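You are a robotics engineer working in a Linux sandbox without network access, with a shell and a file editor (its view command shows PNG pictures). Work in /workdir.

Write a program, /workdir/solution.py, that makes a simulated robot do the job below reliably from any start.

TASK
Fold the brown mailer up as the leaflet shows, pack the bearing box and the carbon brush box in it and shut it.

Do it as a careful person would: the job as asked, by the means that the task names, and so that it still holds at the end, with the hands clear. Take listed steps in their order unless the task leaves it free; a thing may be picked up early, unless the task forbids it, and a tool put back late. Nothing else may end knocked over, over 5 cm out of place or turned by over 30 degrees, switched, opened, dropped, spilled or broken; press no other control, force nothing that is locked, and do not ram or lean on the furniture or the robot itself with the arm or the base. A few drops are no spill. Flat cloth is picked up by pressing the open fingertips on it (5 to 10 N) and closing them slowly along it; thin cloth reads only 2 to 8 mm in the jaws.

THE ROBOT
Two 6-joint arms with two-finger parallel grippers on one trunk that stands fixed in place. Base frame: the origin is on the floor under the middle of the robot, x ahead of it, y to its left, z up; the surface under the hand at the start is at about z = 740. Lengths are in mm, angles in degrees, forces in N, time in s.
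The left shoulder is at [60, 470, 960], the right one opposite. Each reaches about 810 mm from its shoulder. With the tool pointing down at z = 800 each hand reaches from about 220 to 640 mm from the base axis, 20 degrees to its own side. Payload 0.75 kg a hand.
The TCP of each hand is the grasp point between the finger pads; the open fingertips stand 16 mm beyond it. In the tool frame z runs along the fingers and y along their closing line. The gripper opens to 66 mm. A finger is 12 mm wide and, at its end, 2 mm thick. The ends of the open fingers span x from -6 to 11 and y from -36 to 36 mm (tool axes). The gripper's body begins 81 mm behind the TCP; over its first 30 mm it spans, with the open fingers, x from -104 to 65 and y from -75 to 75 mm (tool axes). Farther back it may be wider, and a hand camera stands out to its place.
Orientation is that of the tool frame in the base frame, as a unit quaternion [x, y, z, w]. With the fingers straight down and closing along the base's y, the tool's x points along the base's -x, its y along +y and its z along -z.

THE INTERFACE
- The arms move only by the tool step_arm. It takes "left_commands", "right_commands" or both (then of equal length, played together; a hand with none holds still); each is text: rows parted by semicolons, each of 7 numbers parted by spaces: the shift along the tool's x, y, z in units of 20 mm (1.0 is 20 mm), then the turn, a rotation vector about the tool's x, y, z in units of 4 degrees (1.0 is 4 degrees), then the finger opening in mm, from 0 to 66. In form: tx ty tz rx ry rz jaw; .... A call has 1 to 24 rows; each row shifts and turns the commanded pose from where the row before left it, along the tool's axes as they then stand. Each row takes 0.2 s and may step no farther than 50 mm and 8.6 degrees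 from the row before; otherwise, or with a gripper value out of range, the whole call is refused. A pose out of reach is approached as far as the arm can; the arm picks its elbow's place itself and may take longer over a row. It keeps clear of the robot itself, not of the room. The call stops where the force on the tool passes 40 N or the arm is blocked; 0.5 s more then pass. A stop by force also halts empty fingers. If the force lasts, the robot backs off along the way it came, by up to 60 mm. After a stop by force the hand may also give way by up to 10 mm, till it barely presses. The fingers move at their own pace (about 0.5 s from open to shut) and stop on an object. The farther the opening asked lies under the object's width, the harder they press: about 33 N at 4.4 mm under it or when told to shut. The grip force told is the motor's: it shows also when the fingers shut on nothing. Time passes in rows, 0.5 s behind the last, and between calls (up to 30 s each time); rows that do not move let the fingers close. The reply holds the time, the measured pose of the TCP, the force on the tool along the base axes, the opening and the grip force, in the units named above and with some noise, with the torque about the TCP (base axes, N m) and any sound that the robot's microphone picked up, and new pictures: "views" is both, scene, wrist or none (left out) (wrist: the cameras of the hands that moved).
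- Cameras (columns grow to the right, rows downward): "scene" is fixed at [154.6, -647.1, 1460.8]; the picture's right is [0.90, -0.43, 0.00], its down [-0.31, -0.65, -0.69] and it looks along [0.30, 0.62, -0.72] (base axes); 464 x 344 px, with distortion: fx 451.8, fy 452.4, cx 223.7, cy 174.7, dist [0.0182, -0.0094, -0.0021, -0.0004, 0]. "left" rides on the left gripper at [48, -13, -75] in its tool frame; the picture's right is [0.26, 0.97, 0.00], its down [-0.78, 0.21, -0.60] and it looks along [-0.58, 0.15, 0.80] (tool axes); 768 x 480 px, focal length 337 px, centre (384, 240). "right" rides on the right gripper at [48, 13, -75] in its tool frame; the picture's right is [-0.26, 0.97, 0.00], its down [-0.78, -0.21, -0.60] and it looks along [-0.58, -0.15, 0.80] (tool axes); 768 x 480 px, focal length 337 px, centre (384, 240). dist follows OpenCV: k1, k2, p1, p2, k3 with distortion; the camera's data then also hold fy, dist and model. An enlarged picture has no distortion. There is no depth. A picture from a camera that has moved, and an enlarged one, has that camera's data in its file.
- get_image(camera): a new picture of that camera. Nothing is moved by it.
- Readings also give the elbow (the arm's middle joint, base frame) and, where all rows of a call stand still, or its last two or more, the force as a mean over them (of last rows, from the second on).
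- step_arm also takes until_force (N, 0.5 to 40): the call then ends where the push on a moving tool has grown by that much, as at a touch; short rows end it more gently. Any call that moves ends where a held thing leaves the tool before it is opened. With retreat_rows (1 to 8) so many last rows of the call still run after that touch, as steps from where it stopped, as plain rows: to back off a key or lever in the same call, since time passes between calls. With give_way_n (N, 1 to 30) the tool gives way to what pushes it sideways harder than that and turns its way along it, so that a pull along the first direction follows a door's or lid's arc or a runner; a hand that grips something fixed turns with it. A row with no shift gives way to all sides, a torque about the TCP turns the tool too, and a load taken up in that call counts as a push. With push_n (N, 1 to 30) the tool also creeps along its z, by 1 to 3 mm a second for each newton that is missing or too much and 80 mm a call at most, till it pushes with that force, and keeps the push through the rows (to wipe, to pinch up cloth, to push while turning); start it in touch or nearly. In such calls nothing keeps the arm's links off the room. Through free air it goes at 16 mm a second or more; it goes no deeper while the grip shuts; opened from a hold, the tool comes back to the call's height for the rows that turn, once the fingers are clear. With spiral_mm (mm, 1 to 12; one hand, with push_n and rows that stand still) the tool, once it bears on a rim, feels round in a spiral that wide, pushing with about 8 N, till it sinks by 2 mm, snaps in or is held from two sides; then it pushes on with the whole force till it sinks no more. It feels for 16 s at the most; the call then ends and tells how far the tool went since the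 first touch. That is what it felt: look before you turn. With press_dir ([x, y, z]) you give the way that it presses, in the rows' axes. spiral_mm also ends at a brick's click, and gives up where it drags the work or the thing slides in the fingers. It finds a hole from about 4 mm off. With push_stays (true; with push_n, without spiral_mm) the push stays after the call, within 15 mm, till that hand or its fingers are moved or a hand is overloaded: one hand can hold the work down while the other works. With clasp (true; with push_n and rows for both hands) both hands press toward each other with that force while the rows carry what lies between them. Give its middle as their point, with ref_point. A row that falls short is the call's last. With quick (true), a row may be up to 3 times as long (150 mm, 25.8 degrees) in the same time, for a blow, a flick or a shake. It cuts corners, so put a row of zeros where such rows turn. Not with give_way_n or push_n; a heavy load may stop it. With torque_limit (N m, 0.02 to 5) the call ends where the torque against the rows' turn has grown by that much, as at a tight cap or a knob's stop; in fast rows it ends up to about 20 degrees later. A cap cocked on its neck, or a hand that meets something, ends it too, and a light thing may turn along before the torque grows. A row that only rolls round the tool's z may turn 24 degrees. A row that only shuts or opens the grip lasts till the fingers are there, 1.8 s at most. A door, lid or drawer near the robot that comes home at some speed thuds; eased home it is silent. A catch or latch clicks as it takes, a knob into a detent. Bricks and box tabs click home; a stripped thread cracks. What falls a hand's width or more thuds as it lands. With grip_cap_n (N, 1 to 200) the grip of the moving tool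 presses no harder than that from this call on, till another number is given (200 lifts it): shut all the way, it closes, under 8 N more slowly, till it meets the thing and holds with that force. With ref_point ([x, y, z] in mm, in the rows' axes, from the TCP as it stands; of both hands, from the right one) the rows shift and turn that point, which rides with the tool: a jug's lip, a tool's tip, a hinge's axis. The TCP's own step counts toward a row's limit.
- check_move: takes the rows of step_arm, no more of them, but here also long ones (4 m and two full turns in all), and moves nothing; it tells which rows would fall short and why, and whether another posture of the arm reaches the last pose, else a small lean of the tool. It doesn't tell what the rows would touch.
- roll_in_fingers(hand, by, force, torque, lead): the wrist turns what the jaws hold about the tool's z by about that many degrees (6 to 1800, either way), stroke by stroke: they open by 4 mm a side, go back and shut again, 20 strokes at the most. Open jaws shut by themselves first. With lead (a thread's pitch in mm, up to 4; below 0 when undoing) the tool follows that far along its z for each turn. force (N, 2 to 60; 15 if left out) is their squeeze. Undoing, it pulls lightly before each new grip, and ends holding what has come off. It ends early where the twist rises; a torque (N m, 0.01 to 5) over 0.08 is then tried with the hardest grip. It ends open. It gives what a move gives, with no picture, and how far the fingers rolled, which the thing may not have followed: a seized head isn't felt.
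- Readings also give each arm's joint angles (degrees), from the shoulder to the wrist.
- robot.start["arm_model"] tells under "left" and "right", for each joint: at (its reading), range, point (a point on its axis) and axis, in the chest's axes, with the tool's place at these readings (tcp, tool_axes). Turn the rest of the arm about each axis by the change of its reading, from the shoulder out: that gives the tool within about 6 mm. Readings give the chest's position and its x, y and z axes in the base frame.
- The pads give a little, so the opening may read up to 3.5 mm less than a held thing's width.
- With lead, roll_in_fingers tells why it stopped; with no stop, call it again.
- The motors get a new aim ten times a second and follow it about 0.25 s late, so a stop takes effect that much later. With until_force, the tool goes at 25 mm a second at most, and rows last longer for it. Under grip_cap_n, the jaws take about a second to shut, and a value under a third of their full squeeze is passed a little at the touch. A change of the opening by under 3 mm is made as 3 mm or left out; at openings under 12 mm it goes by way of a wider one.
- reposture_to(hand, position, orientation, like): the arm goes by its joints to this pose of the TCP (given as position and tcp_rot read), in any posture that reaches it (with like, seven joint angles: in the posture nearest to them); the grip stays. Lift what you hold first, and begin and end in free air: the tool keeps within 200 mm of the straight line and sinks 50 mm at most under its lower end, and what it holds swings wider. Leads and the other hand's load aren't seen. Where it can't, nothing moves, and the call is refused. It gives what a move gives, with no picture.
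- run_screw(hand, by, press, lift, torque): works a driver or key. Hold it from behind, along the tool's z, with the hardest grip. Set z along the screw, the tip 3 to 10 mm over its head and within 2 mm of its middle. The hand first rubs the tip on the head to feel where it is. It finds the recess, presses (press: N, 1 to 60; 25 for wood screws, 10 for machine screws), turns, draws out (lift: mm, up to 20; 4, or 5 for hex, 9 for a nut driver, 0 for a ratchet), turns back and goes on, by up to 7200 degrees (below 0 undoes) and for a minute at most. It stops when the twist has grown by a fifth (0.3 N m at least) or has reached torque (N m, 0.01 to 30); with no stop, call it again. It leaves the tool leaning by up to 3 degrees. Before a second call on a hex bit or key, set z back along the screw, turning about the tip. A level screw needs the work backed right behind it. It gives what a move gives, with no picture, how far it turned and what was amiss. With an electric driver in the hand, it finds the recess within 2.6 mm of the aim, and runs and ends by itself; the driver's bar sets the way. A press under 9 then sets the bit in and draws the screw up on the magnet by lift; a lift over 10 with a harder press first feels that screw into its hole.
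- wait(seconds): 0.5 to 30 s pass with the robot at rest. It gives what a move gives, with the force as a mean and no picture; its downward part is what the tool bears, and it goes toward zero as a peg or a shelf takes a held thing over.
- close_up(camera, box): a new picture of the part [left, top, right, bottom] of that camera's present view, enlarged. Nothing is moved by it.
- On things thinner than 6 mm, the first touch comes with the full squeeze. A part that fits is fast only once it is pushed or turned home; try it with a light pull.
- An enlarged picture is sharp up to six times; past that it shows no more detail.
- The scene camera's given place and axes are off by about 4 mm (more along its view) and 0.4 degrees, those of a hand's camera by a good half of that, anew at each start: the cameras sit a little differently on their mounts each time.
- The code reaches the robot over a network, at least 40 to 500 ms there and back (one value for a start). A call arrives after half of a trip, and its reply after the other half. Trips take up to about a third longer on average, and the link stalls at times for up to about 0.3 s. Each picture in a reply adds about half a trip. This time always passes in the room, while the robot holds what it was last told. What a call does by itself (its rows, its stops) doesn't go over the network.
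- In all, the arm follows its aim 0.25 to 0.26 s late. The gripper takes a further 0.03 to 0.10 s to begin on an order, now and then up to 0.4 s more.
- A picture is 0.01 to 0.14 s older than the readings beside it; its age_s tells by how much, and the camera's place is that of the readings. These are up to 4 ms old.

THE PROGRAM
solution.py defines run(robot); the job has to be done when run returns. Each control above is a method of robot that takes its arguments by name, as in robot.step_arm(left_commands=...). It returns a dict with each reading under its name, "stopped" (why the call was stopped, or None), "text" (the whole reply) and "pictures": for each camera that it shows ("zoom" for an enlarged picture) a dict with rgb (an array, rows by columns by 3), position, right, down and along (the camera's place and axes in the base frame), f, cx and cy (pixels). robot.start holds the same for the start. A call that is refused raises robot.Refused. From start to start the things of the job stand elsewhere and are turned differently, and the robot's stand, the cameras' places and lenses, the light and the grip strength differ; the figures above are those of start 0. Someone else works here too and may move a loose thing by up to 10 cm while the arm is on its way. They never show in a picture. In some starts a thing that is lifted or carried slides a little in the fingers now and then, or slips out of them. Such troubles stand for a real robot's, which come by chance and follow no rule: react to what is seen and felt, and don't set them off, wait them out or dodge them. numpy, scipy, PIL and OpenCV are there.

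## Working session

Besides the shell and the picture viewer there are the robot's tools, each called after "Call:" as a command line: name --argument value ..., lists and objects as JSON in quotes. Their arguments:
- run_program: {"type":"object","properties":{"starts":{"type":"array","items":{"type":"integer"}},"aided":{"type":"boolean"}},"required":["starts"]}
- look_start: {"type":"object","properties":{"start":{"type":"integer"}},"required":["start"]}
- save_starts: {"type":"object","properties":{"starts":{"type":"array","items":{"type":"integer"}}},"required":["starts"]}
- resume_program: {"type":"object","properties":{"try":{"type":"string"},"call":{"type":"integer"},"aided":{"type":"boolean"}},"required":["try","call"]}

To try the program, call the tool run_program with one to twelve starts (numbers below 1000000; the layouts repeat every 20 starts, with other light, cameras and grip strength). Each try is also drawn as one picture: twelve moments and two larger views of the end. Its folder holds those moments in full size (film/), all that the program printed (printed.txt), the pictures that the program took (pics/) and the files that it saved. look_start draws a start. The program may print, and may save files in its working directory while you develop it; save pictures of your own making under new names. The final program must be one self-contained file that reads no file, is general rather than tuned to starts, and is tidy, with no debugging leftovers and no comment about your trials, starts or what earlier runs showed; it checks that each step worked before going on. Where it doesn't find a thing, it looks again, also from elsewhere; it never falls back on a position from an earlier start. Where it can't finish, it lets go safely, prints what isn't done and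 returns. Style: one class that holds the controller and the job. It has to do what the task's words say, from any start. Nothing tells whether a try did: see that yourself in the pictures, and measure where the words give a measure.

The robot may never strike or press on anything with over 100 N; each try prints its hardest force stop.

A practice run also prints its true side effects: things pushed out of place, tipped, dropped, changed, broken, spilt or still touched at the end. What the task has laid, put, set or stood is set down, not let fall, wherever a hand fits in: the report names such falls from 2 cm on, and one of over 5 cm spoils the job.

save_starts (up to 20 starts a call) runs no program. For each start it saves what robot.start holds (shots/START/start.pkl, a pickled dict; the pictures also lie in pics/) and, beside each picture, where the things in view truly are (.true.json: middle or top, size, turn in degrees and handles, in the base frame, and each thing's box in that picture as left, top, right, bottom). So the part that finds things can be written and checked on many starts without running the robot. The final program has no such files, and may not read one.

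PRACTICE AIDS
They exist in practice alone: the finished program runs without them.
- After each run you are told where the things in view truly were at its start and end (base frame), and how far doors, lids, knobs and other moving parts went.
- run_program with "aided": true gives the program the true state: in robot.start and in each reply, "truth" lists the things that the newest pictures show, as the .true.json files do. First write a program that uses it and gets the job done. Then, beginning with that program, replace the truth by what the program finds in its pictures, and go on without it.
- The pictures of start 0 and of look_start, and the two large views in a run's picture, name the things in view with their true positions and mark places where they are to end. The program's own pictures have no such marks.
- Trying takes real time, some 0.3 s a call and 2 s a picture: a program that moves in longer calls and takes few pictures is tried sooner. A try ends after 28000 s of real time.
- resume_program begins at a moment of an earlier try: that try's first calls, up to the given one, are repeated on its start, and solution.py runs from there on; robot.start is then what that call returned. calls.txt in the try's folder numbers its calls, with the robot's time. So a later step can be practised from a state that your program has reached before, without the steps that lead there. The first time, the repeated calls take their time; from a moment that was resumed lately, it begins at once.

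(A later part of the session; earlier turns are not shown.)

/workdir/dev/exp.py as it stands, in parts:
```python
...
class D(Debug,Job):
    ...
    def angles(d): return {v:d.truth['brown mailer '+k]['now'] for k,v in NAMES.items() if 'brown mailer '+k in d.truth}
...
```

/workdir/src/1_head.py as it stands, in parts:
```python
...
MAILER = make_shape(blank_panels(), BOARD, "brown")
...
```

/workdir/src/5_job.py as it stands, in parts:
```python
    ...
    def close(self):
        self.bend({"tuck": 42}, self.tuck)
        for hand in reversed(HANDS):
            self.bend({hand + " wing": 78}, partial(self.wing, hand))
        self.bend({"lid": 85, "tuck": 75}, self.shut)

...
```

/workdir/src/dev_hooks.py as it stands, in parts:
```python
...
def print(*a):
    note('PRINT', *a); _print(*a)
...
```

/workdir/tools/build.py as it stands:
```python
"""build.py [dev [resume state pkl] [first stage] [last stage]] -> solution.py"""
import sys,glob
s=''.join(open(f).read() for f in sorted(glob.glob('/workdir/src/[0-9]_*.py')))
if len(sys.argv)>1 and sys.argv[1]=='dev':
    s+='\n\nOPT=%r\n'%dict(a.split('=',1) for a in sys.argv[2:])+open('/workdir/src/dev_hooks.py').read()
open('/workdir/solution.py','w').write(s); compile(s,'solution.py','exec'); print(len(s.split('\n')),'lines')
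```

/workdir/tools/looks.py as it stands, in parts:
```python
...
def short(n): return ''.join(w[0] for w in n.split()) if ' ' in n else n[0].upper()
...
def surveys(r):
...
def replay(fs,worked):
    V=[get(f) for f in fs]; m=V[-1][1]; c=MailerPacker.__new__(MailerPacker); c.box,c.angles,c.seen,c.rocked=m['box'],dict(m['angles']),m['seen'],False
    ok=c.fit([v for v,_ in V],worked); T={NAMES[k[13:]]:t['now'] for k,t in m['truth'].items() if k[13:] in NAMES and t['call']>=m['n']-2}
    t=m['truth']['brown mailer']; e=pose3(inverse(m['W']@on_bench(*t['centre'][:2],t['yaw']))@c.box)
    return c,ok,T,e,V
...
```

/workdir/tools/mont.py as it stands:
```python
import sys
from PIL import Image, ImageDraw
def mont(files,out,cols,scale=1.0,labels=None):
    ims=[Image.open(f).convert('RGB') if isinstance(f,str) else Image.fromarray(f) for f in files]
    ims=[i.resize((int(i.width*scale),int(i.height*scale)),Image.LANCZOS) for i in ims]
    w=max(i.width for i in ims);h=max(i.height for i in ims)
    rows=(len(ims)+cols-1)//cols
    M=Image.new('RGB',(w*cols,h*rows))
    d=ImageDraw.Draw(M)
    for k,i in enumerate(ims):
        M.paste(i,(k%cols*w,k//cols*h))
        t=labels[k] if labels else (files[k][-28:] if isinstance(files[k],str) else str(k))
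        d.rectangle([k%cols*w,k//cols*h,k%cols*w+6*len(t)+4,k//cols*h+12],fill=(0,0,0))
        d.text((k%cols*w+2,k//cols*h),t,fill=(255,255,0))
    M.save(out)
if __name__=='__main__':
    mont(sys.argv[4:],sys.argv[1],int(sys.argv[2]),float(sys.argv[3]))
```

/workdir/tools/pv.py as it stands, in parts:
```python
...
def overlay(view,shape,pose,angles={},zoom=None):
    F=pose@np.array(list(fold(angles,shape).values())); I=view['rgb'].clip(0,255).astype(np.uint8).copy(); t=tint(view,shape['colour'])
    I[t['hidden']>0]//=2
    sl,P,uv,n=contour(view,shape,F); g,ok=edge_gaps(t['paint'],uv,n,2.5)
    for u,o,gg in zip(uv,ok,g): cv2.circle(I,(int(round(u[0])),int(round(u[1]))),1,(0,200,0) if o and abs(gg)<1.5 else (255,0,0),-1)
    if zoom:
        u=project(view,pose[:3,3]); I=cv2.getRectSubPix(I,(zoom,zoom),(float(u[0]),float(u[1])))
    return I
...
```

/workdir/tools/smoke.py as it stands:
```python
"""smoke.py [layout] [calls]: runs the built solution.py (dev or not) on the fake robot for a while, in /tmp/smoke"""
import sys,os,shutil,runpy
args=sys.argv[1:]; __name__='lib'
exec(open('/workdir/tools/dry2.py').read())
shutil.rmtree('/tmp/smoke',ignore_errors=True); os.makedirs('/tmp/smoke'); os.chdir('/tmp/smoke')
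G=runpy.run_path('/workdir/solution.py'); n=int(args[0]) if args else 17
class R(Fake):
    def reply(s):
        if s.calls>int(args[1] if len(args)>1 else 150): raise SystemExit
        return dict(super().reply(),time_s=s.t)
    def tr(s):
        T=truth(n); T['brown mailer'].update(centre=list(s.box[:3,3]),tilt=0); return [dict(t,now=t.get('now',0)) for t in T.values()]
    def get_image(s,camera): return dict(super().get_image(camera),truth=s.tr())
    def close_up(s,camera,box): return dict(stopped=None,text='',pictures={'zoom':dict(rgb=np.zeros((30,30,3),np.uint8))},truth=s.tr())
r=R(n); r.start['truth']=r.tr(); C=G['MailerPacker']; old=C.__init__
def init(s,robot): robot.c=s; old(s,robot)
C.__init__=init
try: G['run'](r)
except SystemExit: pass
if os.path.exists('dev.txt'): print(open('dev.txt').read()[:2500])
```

```bash
cd /workdir && cat src/3_arms.py
```

```text
# -------------------------------------------------------------------- the robot

class MailerPacker:
    """The controller of both arms and the job.

    A waypoint is a frame of the tool in the base frame, the opening that the jaws are told, and a force to push with.
    """

    def __init__(self, robot):
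        self.robot, self.reply, self.model = robot, dict(robot.start), {}
        chest = vec(0, 0, round(robot.start["chest position"][2]))
        for hand in HANDS:
            arm = robot.start["arm_model"][hand]
            self.model[hand] = dict(zero=np.array(arm["at"])[JOINTS], range=np.array(arm["range"])[JOINTS],
                                    points=np.array(arm["point"])[JOINTS] + chest, axes=[unit(arm["axis"][j]) for j in JOINTS],
                                    tool=frame(square(np.array(arm["tool_axes"]).T), arm["tcp"] + chest))
        self.errors = {hand: np.zeros(len(ARM_SPREAD)) for hand in HANDS}
        self.bias = {hand: np.zeros(6) for hand in HANDS}
        self.way = {hand: np.zeros(6) for hand in HANDS}
        self.jaw = {hand: 66.0 for hand in HANDS}
        self.command, self.goal, self.sprung, self.force = {}, {}, {}, {}
        self.halt()
        self.box, self.site, self.sites, self.lead, self.bench = on_bench(370, 0, -90), None, {}, None, []
        self.angles = dict.fromkeys(MAILER["panels"], 0.0)
        self.seen, self.rocked = dict(self.angles), False
        self.grey, self.views, self.parked, self.goods = {}, {}, {}, {}
        self.calibrated, self.cleared, self.pressed, self.clicks, self.tries = False, set(), set(), 0, 0

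    # ---------------------------------------------------------------- the arms' model

    def chain(self, hand, q, errors=None):
        """The tool's frame, the joints' axes and points on them: as the motors reckon, or with the arm's errors."""
        model, T, axes, points = self.model[hand], np.eye(4), np.zeros((6, 3)), np.zeros((6, 3))
        if errors is not None:
            q, middle = q + errors[:6], frame(p=(350, 0, 800))
            T = middle @ nudge(errors[6:12]) @ inverse(middle)
        for j, (axis, point) in enumerate(zip(model["axes"], model["points"])):
            if errors is not None and j in (2, 4):
                T = T @ frame(p=unit(point - model["points"][j // 2]) * errors[17 + j // 2])
            axes[j], points[j] = T[:3, :3] @ axis, apply(T, point)
            T = T @ about(axis, point, q[j] - model["zero"][j])
        return T @ model["tool"], axes, points

    def solve(self, hand, T, q):
        """Joint readings near q that truly bring the tool to T, or None."""
        low, high = self.model[hand]["range"].T
        for _ in range(40):
            now, axes, points = self.chain(hand, q, self.errors[hand])
            miss = np.r_[T[:3, 3] - now[:3, 3], 3 * turn_of(T[:3, :3] @ now[:3, :3].T)]
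            if np.abs(miss).max() < 0.02:
                return q if np.all((q > low + 3) & (q < high - 3)) else None
            J = np.c_[np.radians(np.cross(axes, now[:3, 3] - points)), 3 * axes].T
            step = np.linalg.solve(J.T @ J + 1e-3 * np.eye(6), J.T @ miss)
            q = q + step * min(1, 15 / np.abs(step).max())
        return None

    def joints(self, hand):
        """The joint readings, sharpened by the finer reading of the tool's place."""
        q = np.array(self.reply[hand + "_joint angles"])[JOINTS]
        T, axes, points = self.chain(hand, q)
        J = np.radians(np.cross(axes, T[:3, 3] - points))
        return q + J @ np.linalg.solve(J.T @ J + 6 * np.eye(3), np.array(self.reply[hand + "_position"]) - T[:3, 3])

    def tool(self, hand):
        """Where the tool truly is."""
        return self.chain(hand, self.joints(hand), self.errors[hand])[0]

    def aimed(self, hand):
        """Where the tool was last meant to go."""
        return self.chain(hand, self.goal[hand], self.errors[hand])[0]

    def eye(self, hand, q, errors):
        return self.chain(hand, q, errors)[0] @ nudge(errors[12:18]) @ MOUNT[hand]

    def order(self, hand, q, force):
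        """Makes q the arm's goal; gives the command that brings it there against its weight, its friction and a push."""
        T, axes, points = self.chain(hand, q)

        def levers(at):
            return np.cross(axes, at - points) / 1000

        masses = (1.0, 1, points[1:3].mean(0)), (0.94, 2, points[2:5:2].mean(0)), (1.125, 5, apply(T, [-10, 0, -110]))
        weight = sum((np.arange(6) <= joint) * -9.81 * kg * levers(at)[:, 2] for kg, joint, at in masses)
        push = levers(apply(T, TIP)) @ force
        sprung = q + push / STIFFNESS
        self.way[hand] = np.clip(self.way[hand] + (sprung - self.sprung[hand]) / 0.06, -1, 1)
        self.goal[hand], self.sprung[hand], self.force[hand] = q, sprung, force
        friction = self.way[hand] * (FRICTION[0] + FRICTION[1] * np.abs(weight - push))
        reading = force + np.linalg.lstsq(np.c_[levers(apply(T, TIP)), axes], friction * STIFFNESS, rcond=0.01)[0][:3]
        excess = np.clip((np.linalg.norm(reading) - MOST_READING) / (np.linalg.norm(force) + 1e-9), 0, 0.5)
        return self.chain(hand, sprung + friction - excess * push / STIFFNESS - SAG[0] - SAG[1] * weight - self.bias[hand])[0]

    # ---------------------------------------------------------------- moving

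    def call(self, name, **arguments):
        reply = getattr(self.robot, name)(**arguments)
        self.reply.update(reply)
        self.clicks += str(reply.get("heard")).count("click")
        return reply

    def halt(self):
        """After a stop, both arms hold the pose that they are in."""
        for hand in HANDS:
            self.sprung[hand], self.way[hand] = self.joints(hand), np.zeros(6)
            self.command[hand] = self.order(hand, self.sprung[hand], NO_FORCE)

    def swing(self, hand, q):
        """Goes by the joints to q."""
        start, before = self.goal[hand], self.command[hand]
        T = self.command[hand] = self.order(hand, q, NO_FORCE)
        try:
            reply = self.call("reposture_to", hand=hand, position=T[:3, 3].tolist(), orientation=to_quaternion(T[:3, :3]).tolist(),
                              like=np.insert(q, 2, 0).tolist())
        except self.robot.Refused:
            self.command[hand] = before
            self.play({hand: [(row, self.jaw[hand], NO_FORCE) for row in np.linspace(start, q, int(np.abs(q - start).max() / 4) + 2)]})
            return
        if reply["stopped"]:
            self.halt()
            raise Failed(f"the {hand} arm was stopped: {reply['stopped']}")

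    def track(self, hand, waypoints, step):
        """Rows of joint readings, jaw and force along straight lines through the waypoints."""
        q, here, before, rows = self.goal[hand], self.aimed(hand), self.force[hand], []
        for T, jaw, force in waypoints:
            gap = offset_of(inverse(here) @ T)
            count = int(np.ceil(max(np.linalg.norm(gap[:3]) / step, np.linalg.norm(gap[3:]) / min(5.0, step * 0.6),
                                    np.linalg.norm(force - before) / 6, 1e-3)))
            for part in np.linspace(0, 1, count + 1)[1:]:
                after = self.solve(hand, blend(here, T, part), q)
                if after is None or np.abs(after - q).max() > 60:
                    raise Failed(f"the {hand} hand can't reach {np.round(T[:3, 3])}")
                rows += [(row, jaw, before + (force - before) * part)
                         for row in np.linspace(q, after, int(np.abs(after - q).max() / 12) + 2)[1:]]
                q = after
            here, before = T, force
        return rows

    def play(self, tracks, gripping=False, patience=3, **options):
        """Runs the tracks of one hand or both; when gripping, only as long as the hold lasts. Tells if they ran to their end."""
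        texts, sources, commands = {hand: [] for hand in tracks}, [], []
        for k in range(max(map(len, tracks.values()))):
            orders = {}
            for hand, rows in tracks.items():
                q, self.jaw[hand], force = rows[min(k, len(rows) - 1)]
                orders[hand] = self.order(hand, q, force)
            gaps = np.array([offset_of(inverse(self.command[hand]) @ T) for hand, T in orders.items()])
            for left in range(int((np.linalg.norm(gaps.reshape(-1, 2, 3), axis=2) / (48, 8.2)).max()) + 1, 0, -1):
                for hand, T in orders.items():
                    after = blend(self.command[hand], T, 1 / left)
                    gap, self.command[hand] = offset_of(inverse(self.command[hand]) @ after), after
                    texts[hand].append(" ".join(f"{value:.5f}" for value in (*gap[:3] / 20, *gap[3:] / 4, self.jaw[hand])))
                sources.append(k)
                commands.append(dict(self.command))
        for k in range(0, len(sources), 24):
            reply = self.call("step_arm", **{hand + "_commands": ";".join(rows[k:k + 24]) for hand, rows in texts.items()}, **options)
            if not reply["stopped"]:
                if "out of reach" in reply["text"]:
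                    self.halt()
                    self.command = commands[:k + 24][-1]
                    raise Failed("a move was out of reach")
                continue
            holds = {hand: [(self.goal[hand], self.jaw[hand], self.force[hand])] for hand in set(HANDS) - set(tracks) if self.force[hand].any()}
            self.halt()
            if holds:
                self.play(holds)
            row, slipped = re.search(r"row (\d+)", reply["stopped"]), "left the tool" in reply["stopped"]
            if slipped and gripping:
                return False
            if not (row and patience and (slipped or any(f"({hand} hand)" in reply["stopped"] for hand in holds))):
                raise Failed(f"a move was stopped: {reply['stopped']}")
            done = sources[k + int(row[1]) - 1]
            return self.play({hand: rows[min(done, len(rows) - 1):] for hand, rows in tracks.items()}, gripping, patience - 1, **options)
        return True

    def move(self, hand, waypoints, step=25, stay=0, **options):
        """Moves a hand through the waypoints by so many mm a row, and stays at the last one for so many rows."""
        rows = self.track(hand, waypoints, step)
        return self.play({hand: rows + rows[-1:] * stay}, **options)

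    def sweep(self, hand, pose, keys, step=10):
        """Moves a hand through the waypoints that pose makes of rows of numbers, which pass evenly through the keys."""
        for a, b in zip(keys, keys[1:]):
            self.move(hand, [pose(*row) for row in np.linspace(a, b, 5)[1:]], step)

    def settle(self, hand):
        """In free air: learns the joints' bias and corrects until the fingertips are where they were meant to be."""
        goal = self.goal[hand]
        for _ in range(3):
            if np.linalg.norm(apply(self.tool(hand) - self.aimed(hand), TIP)) < 0.8:
                return
            q = self.sprung[hand] = self.joints(hand)
            self.bias[hand] = np.clip(self.bias[hand] + 0.3 * np.clip(q - goal, -0.3, 0.3), -0.25, 0.25)
            self.play({hand: [(goal, self.jaw[hand], NO_FORCE)]})

    def bear(self, hand, waypoint, weight, along=NO_FORCE, **options):
        """Goes to the waypoint bearing down with that weight, and corrects the push by what the last move felt."""
        push, felt = -self.force[hand][2], self.reply[hand + "_force"][2]
        push = np.clip(push + 0.6 * (weight - felt), weight - 7, weight + 11) if push else 0.8 * weight
        return self.move(hand, [(*waypoint[:2], along - push * EZ)], 2.5, **options)

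    def press(self, hand, waypoint, most):
        """Pushes down harder until the fingertips are as low as the waypoint."""
        T, jaw, force = waypoint
        for _ in range(5):
            high = apply(self.tool(hand) - T, TIP)[2]
            if high < 1 or force[2] <= -most:
                return
            force = vec(*force[:2], max(-most, force[2] - min(1.3 * high, 7)))
            self.move(hand, [(T, jaw, force)])

    def withdraw(self, hand):
        """Stops pushing, lifts the fingertips a little and draws them back."""
        here = self.aimed(hand), self.jaw[hand], NO_FORCE
        self.move(hand, [here, above(here, 12)], 5)
        self.move(hand, [above(here, 50, 70)])

    def grip(self, hand):
        """The width of what the jaws squeeze; 0 if they don't."""
        return self.reply[hand + "_grip_width"] if self.reply[hand + "_finger_force"] > 1.5 else 0

    # ---------------------------------------------------------------- finding ways

    def at(self, hand, tip, z, x, jaw=0.0, finger=None, force=NO_FORCE):
        """Waypoint with a fingertip at tip, all in the mailer's frame; finger points to the side of the one that is meant."""
        mirror = vec(SIDE[hand], 1, 1)
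        R = aim(mirror * z, mirror * x)
        point = TIP + (0 if finger is None else EY * np.sign(R[:, 1] @ (mirror * finger)) * jaw / 2)
        return self.box @ frame(R, mirror * tip - R @ point), jaw, self.box[:3, :3] @ (mirror * force)

    def point(self, hand, tip, azimuth, tilt, roll=0, force=NO_FORCE):
        """Waypoint with the shut fingertips at tip and the wrist toward azimuth; unrolled, the camera is underneath."""
        z = lean(azimuth, tilt)
        return self.at(hand, tip, z, turn(-z * roll) @ heading(azimuth, 90), force=force)

    def posture(self, hand, waypoints):
        """Joint readings at the first waypoint from which the arm can pass through them all, or None."""
        T, side = waypoints[0][0], SIDE[hand]
        _, shoulder, elbow, _, wrist, _ = self.model[hand]["points"]
        upper, fore, line = np.linalg.norm(elbow - shoulder), np.linalg.norm(wrist - elbow), apply(T, WRIST) - shoulder
        length, level = min(np.linalg.norm(line), upper + fore - 1), unit(np.cross(EZ, line))
        dip = np.arccos(min(1, (length ** 2 + fore ** 2 - upper ** 2) / (2 * length * fore)))
        forearm = turn(level * np.degrees(dip)) @ unit(line)
        hinge = unit(np.cross(forearm, T[:3, 2]))
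        roll, pitch = side * angle_from(level, hinge, forearm), angle_from(forearm, T[:3, 2], hinge)
        spin = side * angle_from(hinge, T[:3, 1], T[:3, 2])
        for flip in (0, 180) if abs(roll) < 100 else (180, 0):
            q = first = self.solve(hand, T, vec(45, 30, 100, wrap(roll + flip), -pitch if flip else pitch, wrap(spin + flip)))
            for waypoint in waypoints[1:]:
                q = None if q is None else self.solve(hand, waypoint[0], q)
            if q is not None:
                return first
        return None

    def strain(self, hand, waypoints):
        """By how many mm the waypoints overstretch the arm or bring the gripper too near the robot's stand."""
        frames = [waypoint[0] for waypoint in waypoints]
        reach = max(np.linalg.norm((apply(T, WRIST) - self.model[hand]["points"][0])[:2]) for T in frames)
        return max(reach - 540, 16 - min((apply(T, BODY)[:, ::2] - STAND).max(1).min() for T in frames))

    def best_way(self, ways, course):
        """Of the ways (hand first) to run a course, the one that strains the arm least."""
        for way in sorted(ways, key=lambda way: self.strain(way[0], course(*way))):
            if self.posture(way[0], course(*way)) is not None:
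                return way
        raise Failed("no hand can reach the work")

    def obstacles(self, hand):
        """Points on the mailer, as last seen and as it is expected, and points on the other arm."""
        T, _, joints = self.chain(OTHER[hand], self.goal[OTHER[hand]], self.errors[OTHER[hand]])
        return (apply(self.box, np.unique(np.r_[surface(self.seen), surface(self.angles)].round(), axis=0)),
                np.r_[apply(T, SHELL), np.linspace(joints[2], joints[4], 12)])

    def room(self, hand, q, obstacles):
        """How far the arm at q keeps from what lies on the bench, and from each set of points."""
        T, _, joints = self.chain(hand, q, self.errors[hand])
        wrist, forearm = joints[4], joints[2] - joints[4]
        gaps = [apply(T, SHELL)[:, 2].min() - TABLE - 30]
        for points in obstacles:
            local = apply(inverse(T), points)[:, None]
            gripper = np.linalg.norm(local - np.clip(local, BLOCKS[:, ::2], BLOCKS[:, 1::2]), axis=2).min()
            along = np.clip((points - wrist) @ forearm / (forearm @ forearm), 0, 1)
            gaps.append(min(gripper, np.linalg.norm(points - wrist - along[:, None] * forearm, axis=1).min() - 40))
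        return np.array(gaps)

    def travel(self, hand, waypoints):
        """Swings to the first of the waypoints, if need be by way of places higher up and farther out."""
        start, goal, obstacles = self.goal[hand], self.posture(hand, waypoints), self.obstacles(hand)
        if goal is None:
            raise Failed(f"the {hand} hand can't reach its work")
        need = np.minimum(28, np.minimum(self.room(hand, start, obstacles), self.room(hand, goal, obstacles)) - 3)

        def detours(q):
            T = self.chain(hand, q, self.errors[hand])[0]
            found = [self.solve(hand, frame(p=(x, -SIDE[hand] * y, z)) @ T, q)
                     for x, y, z in ((0, 0, 70), (-20, 100, 50), (-50, 50, 160), (-30, 210, 110))]
            return [[]] + [[q] for q in found if q is not None]

        def slack(route):
            legs = [np.linspace(a, b, int(np.abs(b - a).max() / 5) + 2) for a, b in zip([start] + route, route)]
            return min((self.room(hand, q, obstacles) - need).min() for q in np.concatenate(legs))

        best, route = slack([goal]), [goal]
        if best < 0:
            for other in sorted((a + b + [goal] for a, b in product(detours(start), detours(goal))), key=len)[1:]:
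                best, route = max((best, route), (slack(other), other), key=lambda found: found[0])
                if best >= 0:
                    break
        self.parked.pop(hand, None)
        for q in route:
            self.swing(hand, q)
```

```bash
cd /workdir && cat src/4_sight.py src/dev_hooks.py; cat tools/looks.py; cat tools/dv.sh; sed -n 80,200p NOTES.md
```

```text
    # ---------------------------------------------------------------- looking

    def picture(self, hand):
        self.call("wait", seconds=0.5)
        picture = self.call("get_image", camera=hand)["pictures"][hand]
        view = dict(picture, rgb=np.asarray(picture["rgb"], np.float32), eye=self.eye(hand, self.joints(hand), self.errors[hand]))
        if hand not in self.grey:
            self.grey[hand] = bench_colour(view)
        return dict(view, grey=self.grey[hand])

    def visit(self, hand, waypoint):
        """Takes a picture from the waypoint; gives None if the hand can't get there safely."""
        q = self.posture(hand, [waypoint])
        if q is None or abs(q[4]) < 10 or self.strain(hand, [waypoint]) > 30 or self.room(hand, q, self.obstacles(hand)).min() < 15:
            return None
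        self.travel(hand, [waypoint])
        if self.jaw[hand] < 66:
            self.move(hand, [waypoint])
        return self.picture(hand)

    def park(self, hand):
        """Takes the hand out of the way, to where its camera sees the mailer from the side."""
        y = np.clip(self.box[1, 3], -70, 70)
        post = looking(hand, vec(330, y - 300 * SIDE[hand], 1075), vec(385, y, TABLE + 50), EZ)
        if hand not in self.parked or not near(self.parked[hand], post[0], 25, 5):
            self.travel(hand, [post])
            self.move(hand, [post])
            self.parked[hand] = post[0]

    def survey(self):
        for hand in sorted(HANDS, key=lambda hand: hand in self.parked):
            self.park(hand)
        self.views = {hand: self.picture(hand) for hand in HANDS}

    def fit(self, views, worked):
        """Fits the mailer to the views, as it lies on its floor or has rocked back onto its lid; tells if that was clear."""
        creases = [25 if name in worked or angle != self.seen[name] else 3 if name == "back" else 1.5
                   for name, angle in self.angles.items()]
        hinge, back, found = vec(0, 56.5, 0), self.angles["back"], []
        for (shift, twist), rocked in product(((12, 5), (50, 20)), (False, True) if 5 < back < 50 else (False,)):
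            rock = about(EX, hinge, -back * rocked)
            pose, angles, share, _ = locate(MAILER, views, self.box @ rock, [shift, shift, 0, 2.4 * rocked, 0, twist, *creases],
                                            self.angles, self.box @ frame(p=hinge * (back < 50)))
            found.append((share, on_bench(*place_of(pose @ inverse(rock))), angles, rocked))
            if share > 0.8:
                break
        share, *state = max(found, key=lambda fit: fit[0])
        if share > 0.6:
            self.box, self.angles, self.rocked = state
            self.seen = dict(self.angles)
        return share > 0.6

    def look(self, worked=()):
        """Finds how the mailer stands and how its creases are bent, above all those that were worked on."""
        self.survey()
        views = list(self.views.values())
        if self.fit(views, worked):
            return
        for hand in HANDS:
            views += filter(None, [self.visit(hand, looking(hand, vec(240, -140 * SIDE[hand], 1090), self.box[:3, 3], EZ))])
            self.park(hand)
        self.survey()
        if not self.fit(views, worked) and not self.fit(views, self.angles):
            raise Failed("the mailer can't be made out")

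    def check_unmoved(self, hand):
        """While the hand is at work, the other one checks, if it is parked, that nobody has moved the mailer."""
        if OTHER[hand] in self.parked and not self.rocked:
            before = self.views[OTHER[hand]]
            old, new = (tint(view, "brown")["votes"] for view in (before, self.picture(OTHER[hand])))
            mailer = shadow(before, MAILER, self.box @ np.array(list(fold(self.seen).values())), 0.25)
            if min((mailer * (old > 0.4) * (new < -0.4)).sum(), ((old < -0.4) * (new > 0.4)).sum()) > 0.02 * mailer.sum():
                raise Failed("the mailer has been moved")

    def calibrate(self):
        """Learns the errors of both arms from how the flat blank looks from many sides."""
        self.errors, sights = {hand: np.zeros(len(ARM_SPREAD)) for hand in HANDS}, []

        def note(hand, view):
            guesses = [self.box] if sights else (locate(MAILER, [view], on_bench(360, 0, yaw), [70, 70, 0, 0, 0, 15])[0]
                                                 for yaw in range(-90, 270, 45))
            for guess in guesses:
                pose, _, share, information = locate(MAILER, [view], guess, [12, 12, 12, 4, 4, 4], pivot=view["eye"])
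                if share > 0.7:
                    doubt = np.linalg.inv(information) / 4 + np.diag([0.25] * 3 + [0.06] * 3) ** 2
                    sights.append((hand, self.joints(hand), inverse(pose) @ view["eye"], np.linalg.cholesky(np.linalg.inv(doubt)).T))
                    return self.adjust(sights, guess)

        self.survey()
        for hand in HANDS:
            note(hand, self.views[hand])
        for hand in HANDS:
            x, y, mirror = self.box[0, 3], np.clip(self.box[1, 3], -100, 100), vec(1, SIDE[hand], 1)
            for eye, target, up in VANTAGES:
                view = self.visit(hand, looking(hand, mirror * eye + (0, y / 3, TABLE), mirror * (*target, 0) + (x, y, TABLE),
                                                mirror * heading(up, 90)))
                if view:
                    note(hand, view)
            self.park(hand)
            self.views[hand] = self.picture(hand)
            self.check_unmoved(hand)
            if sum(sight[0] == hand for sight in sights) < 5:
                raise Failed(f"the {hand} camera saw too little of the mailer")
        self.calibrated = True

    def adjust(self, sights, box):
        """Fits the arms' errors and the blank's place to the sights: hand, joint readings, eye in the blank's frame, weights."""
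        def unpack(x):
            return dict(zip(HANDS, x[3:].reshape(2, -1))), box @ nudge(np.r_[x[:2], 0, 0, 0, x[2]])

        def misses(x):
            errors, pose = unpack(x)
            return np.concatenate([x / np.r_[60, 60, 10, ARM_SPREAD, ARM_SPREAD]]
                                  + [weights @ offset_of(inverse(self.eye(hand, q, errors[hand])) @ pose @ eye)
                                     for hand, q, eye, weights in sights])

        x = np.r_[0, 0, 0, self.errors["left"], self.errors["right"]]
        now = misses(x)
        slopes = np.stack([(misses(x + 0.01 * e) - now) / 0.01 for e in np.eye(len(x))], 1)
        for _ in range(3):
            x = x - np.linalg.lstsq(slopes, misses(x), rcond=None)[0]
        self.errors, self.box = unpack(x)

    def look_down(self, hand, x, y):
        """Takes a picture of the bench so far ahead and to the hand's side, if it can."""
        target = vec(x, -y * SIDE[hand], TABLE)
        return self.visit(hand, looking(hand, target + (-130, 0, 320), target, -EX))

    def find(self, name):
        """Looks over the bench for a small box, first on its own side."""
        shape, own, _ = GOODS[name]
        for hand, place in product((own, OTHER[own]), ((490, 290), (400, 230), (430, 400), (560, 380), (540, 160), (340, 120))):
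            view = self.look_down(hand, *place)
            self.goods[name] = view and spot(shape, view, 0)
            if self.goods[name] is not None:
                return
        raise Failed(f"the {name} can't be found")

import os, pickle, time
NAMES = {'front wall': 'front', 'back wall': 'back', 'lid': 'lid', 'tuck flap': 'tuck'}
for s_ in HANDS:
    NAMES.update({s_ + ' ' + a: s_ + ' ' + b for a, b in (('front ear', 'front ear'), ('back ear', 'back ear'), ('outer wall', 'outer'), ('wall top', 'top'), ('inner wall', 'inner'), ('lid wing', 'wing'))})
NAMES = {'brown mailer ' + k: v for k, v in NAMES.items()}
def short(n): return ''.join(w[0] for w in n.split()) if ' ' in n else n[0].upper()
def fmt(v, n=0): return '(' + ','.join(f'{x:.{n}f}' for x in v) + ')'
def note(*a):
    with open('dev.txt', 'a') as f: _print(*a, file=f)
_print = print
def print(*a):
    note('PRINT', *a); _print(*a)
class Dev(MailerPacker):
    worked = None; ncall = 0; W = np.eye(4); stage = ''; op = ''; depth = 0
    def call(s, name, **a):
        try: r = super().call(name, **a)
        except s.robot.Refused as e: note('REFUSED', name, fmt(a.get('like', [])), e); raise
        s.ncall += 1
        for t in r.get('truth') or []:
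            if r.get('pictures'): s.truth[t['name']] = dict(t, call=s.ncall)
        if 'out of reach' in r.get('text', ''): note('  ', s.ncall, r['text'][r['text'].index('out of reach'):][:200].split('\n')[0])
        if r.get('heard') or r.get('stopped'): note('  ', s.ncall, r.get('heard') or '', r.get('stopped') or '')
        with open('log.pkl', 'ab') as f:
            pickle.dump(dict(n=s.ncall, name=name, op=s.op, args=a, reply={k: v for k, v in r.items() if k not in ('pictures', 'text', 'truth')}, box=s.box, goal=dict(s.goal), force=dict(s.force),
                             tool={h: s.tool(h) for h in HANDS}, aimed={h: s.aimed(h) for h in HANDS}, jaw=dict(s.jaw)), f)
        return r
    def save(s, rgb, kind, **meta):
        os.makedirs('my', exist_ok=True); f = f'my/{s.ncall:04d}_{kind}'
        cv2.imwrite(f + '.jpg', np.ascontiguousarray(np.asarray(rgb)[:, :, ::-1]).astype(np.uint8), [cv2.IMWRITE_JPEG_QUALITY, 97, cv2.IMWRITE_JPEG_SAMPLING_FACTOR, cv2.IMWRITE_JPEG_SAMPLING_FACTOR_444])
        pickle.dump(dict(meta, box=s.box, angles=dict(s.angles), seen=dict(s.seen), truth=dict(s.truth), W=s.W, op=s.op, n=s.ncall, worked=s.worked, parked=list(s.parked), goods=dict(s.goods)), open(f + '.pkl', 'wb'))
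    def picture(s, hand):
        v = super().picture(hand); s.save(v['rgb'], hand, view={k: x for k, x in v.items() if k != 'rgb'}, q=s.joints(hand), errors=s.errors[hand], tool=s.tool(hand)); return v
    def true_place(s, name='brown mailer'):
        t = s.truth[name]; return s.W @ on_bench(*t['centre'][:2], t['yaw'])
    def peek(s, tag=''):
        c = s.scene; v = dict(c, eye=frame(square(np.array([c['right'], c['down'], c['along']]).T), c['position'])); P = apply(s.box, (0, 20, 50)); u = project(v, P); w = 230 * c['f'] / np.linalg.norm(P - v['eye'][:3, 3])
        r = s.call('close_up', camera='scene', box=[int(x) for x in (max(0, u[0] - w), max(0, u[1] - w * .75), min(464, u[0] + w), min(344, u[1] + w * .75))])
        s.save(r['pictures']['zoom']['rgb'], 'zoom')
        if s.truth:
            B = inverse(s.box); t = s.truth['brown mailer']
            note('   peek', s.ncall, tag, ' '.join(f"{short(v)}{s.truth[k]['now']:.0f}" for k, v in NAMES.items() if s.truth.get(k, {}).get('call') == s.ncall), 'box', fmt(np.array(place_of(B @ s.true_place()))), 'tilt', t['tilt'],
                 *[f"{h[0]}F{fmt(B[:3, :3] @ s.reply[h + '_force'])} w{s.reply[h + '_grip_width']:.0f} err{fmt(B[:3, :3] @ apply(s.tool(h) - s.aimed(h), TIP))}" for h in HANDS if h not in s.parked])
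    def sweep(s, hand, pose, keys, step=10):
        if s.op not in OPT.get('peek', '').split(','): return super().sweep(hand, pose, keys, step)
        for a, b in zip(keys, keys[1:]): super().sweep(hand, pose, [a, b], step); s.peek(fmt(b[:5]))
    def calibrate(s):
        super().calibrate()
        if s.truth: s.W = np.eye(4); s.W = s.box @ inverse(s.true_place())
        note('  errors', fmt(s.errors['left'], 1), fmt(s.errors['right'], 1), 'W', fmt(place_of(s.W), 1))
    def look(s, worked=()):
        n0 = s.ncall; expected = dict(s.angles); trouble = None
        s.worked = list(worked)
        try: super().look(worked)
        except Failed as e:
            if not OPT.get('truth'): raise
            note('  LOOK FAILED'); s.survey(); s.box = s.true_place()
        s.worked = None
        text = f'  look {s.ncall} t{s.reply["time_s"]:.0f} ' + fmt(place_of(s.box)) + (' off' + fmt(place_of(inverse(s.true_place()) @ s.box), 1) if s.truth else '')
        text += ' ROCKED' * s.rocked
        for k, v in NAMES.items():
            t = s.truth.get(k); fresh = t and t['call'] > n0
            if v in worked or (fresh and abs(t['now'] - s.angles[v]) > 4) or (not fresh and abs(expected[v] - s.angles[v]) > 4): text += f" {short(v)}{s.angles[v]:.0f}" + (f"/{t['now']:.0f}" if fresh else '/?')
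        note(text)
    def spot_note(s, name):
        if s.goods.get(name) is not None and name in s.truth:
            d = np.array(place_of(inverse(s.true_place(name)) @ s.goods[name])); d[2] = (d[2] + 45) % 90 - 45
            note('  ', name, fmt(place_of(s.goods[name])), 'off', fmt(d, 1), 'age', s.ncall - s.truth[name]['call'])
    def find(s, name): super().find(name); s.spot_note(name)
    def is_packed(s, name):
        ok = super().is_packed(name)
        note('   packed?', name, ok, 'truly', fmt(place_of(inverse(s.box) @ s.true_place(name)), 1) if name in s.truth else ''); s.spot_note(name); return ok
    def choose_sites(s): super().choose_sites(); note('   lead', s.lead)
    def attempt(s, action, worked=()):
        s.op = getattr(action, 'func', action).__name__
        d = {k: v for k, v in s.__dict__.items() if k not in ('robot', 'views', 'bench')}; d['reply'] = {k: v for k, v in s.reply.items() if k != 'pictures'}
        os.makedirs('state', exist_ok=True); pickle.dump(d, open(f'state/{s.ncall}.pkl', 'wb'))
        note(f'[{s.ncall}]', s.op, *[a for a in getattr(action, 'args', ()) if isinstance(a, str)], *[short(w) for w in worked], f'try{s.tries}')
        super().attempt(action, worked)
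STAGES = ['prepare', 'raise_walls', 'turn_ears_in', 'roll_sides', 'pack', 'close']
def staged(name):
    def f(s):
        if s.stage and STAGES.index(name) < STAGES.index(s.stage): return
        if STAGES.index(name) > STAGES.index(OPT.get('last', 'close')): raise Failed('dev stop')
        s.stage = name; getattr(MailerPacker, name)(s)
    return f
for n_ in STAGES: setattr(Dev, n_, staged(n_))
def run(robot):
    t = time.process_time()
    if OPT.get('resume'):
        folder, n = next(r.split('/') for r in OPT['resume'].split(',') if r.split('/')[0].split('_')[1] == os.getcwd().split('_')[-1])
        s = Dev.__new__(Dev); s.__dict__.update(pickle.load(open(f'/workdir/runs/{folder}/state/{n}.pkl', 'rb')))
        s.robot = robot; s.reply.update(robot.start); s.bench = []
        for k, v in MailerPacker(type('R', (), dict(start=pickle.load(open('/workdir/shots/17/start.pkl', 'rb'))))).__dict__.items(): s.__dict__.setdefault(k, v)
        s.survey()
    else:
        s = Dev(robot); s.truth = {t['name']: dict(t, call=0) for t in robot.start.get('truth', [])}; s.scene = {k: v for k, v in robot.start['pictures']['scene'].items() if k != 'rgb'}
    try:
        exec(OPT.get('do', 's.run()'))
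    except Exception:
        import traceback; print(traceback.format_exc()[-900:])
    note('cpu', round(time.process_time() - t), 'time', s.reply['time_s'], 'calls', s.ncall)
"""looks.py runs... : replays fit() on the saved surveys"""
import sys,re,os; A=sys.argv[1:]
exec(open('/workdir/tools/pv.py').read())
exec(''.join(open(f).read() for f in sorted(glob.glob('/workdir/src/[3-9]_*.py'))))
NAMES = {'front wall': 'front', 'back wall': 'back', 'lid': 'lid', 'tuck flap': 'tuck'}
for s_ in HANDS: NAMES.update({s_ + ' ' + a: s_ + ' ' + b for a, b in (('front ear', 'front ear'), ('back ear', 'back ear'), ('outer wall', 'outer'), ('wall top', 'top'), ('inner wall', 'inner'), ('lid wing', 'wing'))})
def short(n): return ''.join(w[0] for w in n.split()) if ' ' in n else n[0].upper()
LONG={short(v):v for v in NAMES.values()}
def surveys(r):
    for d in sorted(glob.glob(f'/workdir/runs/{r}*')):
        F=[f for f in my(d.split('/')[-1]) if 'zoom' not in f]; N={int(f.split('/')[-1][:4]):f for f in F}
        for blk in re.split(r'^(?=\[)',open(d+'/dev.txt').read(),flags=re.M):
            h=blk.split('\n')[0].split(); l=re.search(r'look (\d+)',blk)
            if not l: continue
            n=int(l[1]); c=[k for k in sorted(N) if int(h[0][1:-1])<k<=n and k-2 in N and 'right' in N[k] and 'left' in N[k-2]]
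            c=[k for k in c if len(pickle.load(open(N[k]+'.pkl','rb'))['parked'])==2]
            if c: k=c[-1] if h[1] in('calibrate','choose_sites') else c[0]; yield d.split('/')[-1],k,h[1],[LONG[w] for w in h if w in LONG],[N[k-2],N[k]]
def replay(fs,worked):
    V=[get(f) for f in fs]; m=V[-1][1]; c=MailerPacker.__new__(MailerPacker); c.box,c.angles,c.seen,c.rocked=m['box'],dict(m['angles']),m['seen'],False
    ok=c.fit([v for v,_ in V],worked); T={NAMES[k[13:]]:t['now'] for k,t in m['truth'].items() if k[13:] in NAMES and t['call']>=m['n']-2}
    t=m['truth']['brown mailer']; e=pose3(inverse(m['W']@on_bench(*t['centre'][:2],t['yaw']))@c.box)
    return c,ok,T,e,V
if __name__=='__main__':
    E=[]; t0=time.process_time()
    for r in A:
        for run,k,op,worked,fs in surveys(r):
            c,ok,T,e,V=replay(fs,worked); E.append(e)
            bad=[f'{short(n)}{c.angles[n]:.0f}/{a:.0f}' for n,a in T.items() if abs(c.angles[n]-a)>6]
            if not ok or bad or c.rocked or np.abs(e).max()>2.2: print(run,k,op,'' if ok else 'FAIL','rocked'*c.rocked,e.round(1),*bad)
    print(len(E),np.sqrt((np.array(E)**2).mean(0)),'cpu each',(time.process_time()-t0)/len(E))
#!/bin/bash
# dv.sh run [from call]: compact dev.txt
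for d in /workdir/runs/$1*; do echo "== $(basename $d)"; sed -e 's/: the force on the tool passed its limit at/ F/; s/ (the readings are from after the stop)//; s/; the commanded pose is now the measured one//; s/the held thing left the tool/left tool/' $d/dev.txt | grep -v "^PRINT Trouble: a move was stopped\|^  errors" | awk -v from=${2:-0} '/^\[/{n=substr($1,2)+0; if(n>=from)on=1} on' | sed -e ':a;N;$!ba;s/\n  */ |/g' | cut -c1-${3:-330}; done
```

```bash
cd /workdir && tools/dv.sh 069 900; cat tools/pv.py; ls runs/069_start17/my | tail -30
```

```text
== 069_start17
[907] shut L T try0 |peek 918 (25,26,4,34,31) F90 B91 L24 T64 lfe90 lbe90 lo90 lt93 li86 lw86 rt93 rw88 box (-0,0,-0) tilt 0 lF(3,2,18) w0 err(-1,-2,-1) rF(-4,7,-1) w33 err(2,2,-1) |peek 920 (50,34,0,34,22) F90 B91 L46 T64 lfe90 lbe90 lo90 lt93 li86 lw87 rt93 rw88 box (-1,-1,-0) tilt 0 lF(2,3,16) w0 err(-1,-2,-1) rF(4,-0,1) w33 
[952] shut L T try1 |peek 963 (25,26,4,34,31) F89 B91 L91 T88 lfe90 lbe90 lo90 lt93 li86 lw89 rt93 ri86 rw89 box (-1,1,0) tilt 1 lF(3,3,16) w0 err(-2,0,-1) rF(-5,4,-0) w34 err(-2,-2,0) |peek 965 (50,34,0,34,22) F89 B91 L91 T88 lfe90 lbe90 lo90 lt93 li86 lw89 rt93 ri86 rw89 box (-1,1,0) tilt 1 lF(3,3,17) w0 err(-2,0,-1) rF(6,-4,-
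[996] shut L T try2 |peek 1007 (25,26,4,34,31) F89 B91 L91 T88 lfe90 lbe90 lo90 lt93 li86 lw89 rt93 ri86 rw89 box (-1,0,1) tilt 0 lF(1,4,18) w0 err(-2,-1,-1) rF(-5,4,-1) w34 err(-2,-2,0) |peek 1009 (50,34,0,34,22) F89 B91 L91 T88 lfe90 lbe90 lo90 lt93 li86 lw89 rt93 ri86 rw89 box (-1,0,1) tilt 0 lF(2,4,18) w0 err(-2,-2,-1) rF(5,
[1040] shut L T try3 |peek 1050 (25,26,4,34,31) F89 B91 L91 T88 lfe90 lbe90 lo90 lt93 li86 lw89 rt93 ri86 rw89 box (-1,1,1) tilt 0 lF(3,4,16) w0 err(-0,-1,-1) rF(-5,4,-1) w34 err(-2,-2,-0) |peek 1052 (50,34,0,34,22) F89 B91 L91 T88 lfe90 lbe90 lo90 lt93 li86 lw89 rt93 ri86 rw89 box (-1,1,1) tilt 0 lF(3,3,16) w0 err(-1,-1,-1) rF(
PRINT Stopped, as bending the lid and the tuck didn't work. Not done: shutting the lid.
cpu 10 time 1764.1 calls 1083
import sys,glob,pickle,time,json; sys.path[:0]=['/workdir/tools']
exec(open('/workdir/src/1_head.py').read()+open('/workdir/src/2_see.py').read())
from mont import mont
np.set_printoptions(suppress=True,precision=2,linewidth=200)
def cam(c): return frame(square(np.array([c["right"], c["down"], c["along"]]).T), c["position"])
def shot(s,k):
    c=json.load(open(f'/workdir/shots/{s}/pics/000_{k}.json')); c['rgb']=cv2.imread(f'/workdir/shots/{s}/pics/000_{k}.png')[:,:,::-1].astype(np.float32); c['eye']=cam(c); return c
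def truth(s):
    T={}
    for f in glob.glob(f'/workdir/shots/{s}/pics/*.true.json'):
        j=json.load(open(f))
        for t in (j if isinstance(j,list) else j.get('things',j)): T[t['name']]=t
    return T
def overlay(view,shape,pose,angles={},zoom=None):
    F=pose@np.array(list(fold(angles,shape).values())); I=view['rgb'].clip(0,255).astype(np.uint8).copy(); t=tint(view,shape['colour'])
    I[t['hidden']>0]//=2
    sl,P,uv,n=contour(view,shape,F); g,ok=edge_gaps(t['paint'],uv,n,2.5)
    for u,o,gg in zip(uv,ok,g): cv2.circle(I,(int(round(u[0])),int(round(u[1]))),1,(0,200,0) if o and abs(gg)<1.5 else (255,0,0),-1)
    if zoom:
        u=project(view,pose[:3,3]); I=cv2.getRectSubPix(I,(zoom,zoom),(float(u[0]),float(u[1])))
    return I
def pose3(T): return np.r_[T[:2,3],np.degrees(np.arctan2(T[1,0],T[0,0]))]
def my(run,n=None):
    """saved pictures of a run: list of meta dicts with view (rgb loaded lazily by get)"""
    d=glob.glob(f'/workdir/runs/{run}*')[0]
    return sorted(f[:-4] for f in glob.glob(d+'/my/*.pkl') if n is None or int(f.split('/')[-1][:4]) in n)
def get(f):
    m=pickle.load(open(f+'.pkl','rb')); v=dict(m.get('view',{}),rgb=cv2.imread(f+'.jpg')[:,:,::-1].astype(np.float32)); return v,m
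1044_right.jpg
1044_right.pkl
1050_zoom.jpg
1050_zoom.pkl
1052_zoom.jpg
1052_zoom.pkl
1054_zoom.jpg
1054_zoom.pkl
1056_zoom.jpg
1056_zoom.pkl
1058_zoom.jpg
1058_zoom.pkl
1060_zoom.jpg
1060_zoom.pkl
1062_zoom.jpg
1062_zoom.pkl
1064_zoom.jpg
1064_zoom.pkl
1066_zoom.jpg
1066_zoom.pkl
1068_zoom.jpg
1068_zoom.pkl
1071_zoom.jpg
1071_zoom.pkl
1073_zoom.jpg
1073_zoom.pkl
1081_left.jpg
1081_left.pkl
1083_right.jpg
1083_right.pkl
```

```bash
cd /workdir && cat > /tmp/t1.py <<'E'
import sys; sys.argv=['x']
exec(open('/workdir/tools/looks.py').read().split("if __name__")[0])
ims=[]
for run,k,op,worked,fs in surveys('069'):
    if op!='shut': continue
    c,ok,T,e,V=replay(fs,worked)
    print(k,ok,e.round(1),{short(n):round(a) for n,a in c.angles.items()})
    if k<1000:
        for v,_ in V:
            I=overlay(v,MAILER,c.box,c.angles,330); ims.append(cv2.resize(I,None,fx=2,fy=2))
cv2.imwrite('/workdir/view/m.png',np.vstack([np.hstack(ims[:2]),np.hstack(ims[2:4])])[:,:,::-1])
E
python3 /tmp/t1.py
```

```text
952 True [-0.3 -0.5 -0.2] {'F': 90, 'B': 91, 'L': 83, 'T': 92, 'lw': 89, 'rw': 88, 'lfe': 89, 'rfe': 90, 'lbe': 88, 'rbe': 89, 'lo': 89, 'ro': 88, 'lt': 96, 'rt': 92, 'li': 89, 'ri': 90}
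996 True [ 0.9 -0.4 -0.6] {'F': 90, 'B': 91, 'L': 84, 'T': 91, 'lw': 89, 'rw': 88, 'lfe': 89, 'rfe': 90, 'lbe': 88, 'rbe': 89, 'lo': 89, 'ro': 89, 'lt': 96, 'rt': 92, 'li': 89, 'ri': 90}
1040 True [ 0.8 -0.8 -0.6] {'F': 90, 'B': 90, 'L': 83, 'T': 92, 'lw': 89, 'rw': 88, 'lfe': 89, 'rfe': 90, 'lbe': 88, 'rbe': 89, 'lo': 89, 'ro': 89, 'lt': 96, 'rt': 92, 'li': 89, 'ri': 90}
1083 True [ 0.3 -0.4  0.2] {'F': 90, 'B': 91, 'L': 84, 'T': 90, 'lw': 89, 'rw': 88, 'lfe': 89, 'rfe': 90, 'lbe': 88, 'rbe': 89, 'lo': 89, 'ro': 89, 'lt': 95, 'rt': 92, 'li': 89, 'ri': 90}
```

View /workdir/view/m.png

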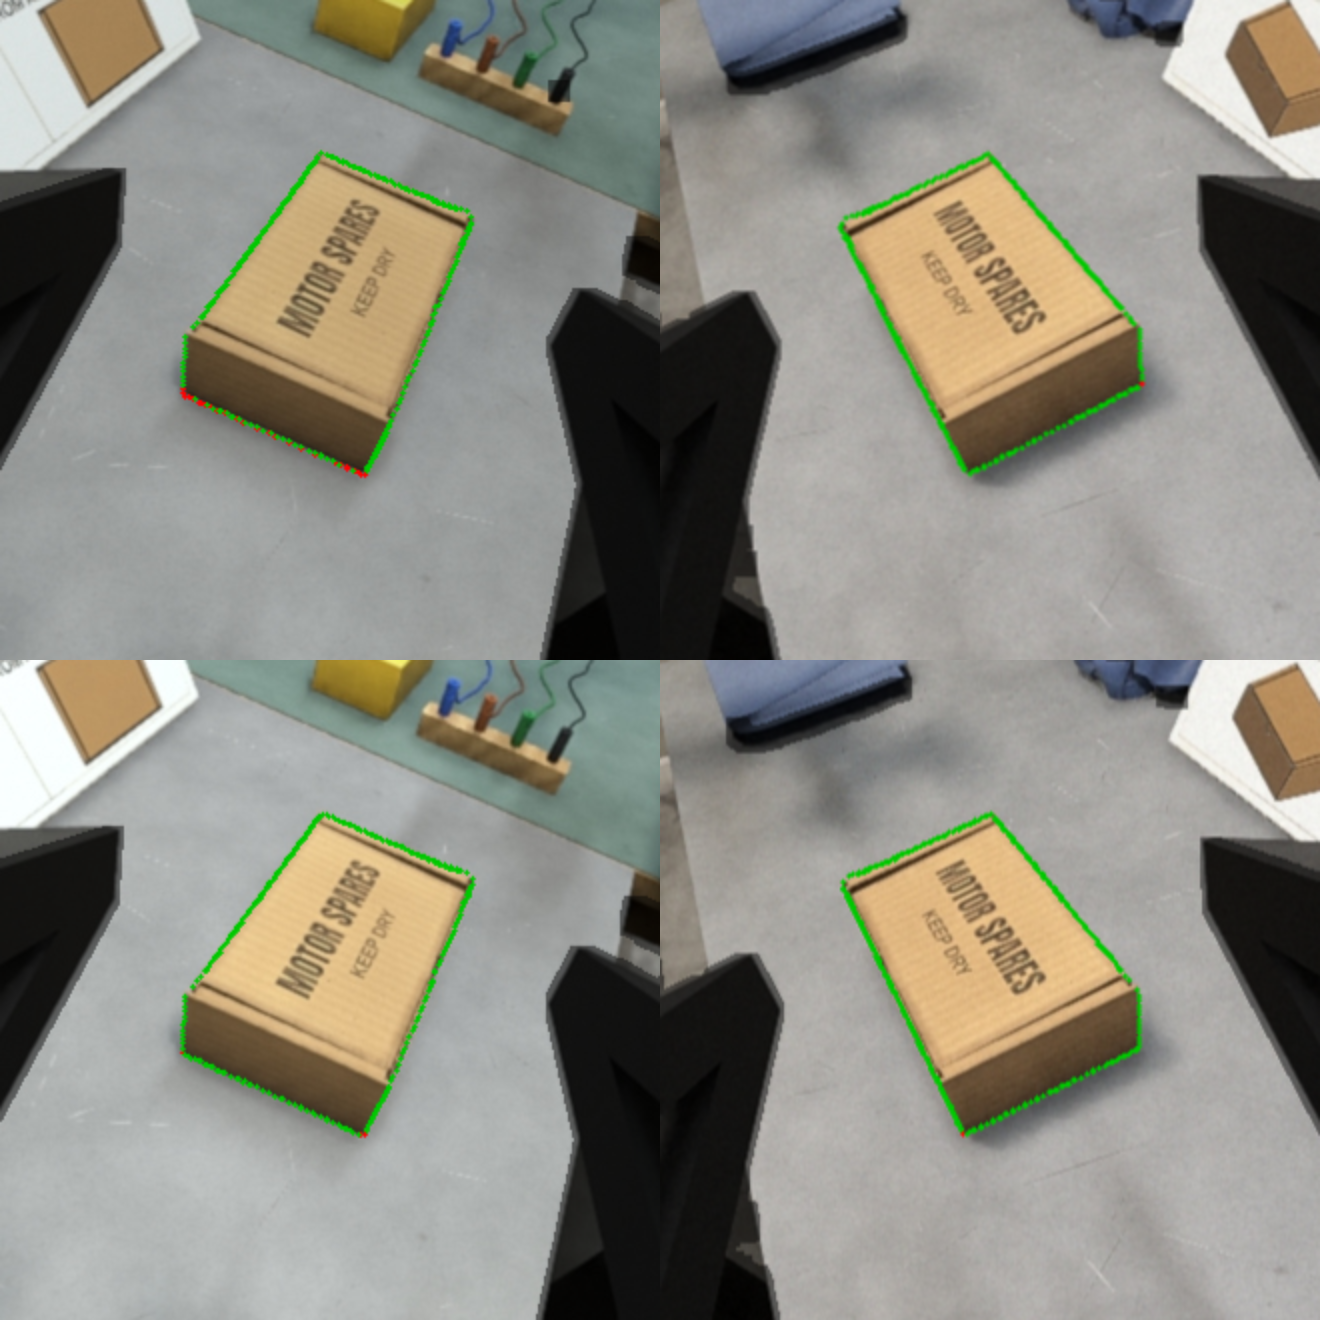

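```bash
cd /workdir && sed -i 's/self.bend({"lid": 85, "tuck": 75}, self.shut)/self.bend({"lid": 80, "tuck": 70}, self.shut)/' src/5_job.py && python3 tools/build.py dev && OMP_NUM_THREADS=1 python3 tools/smoke.py 17 100 | tail -5
```

```text
1499 lines
  look 76 t116 (348,23,-87) off(-0.1,-0.1,-0.0)
[76] start_crease B try0
  look 106 t160 (348,23,-87) off(-0.1,-0.1,-0.0) B-0/-0
[106] start_crease B try1
```

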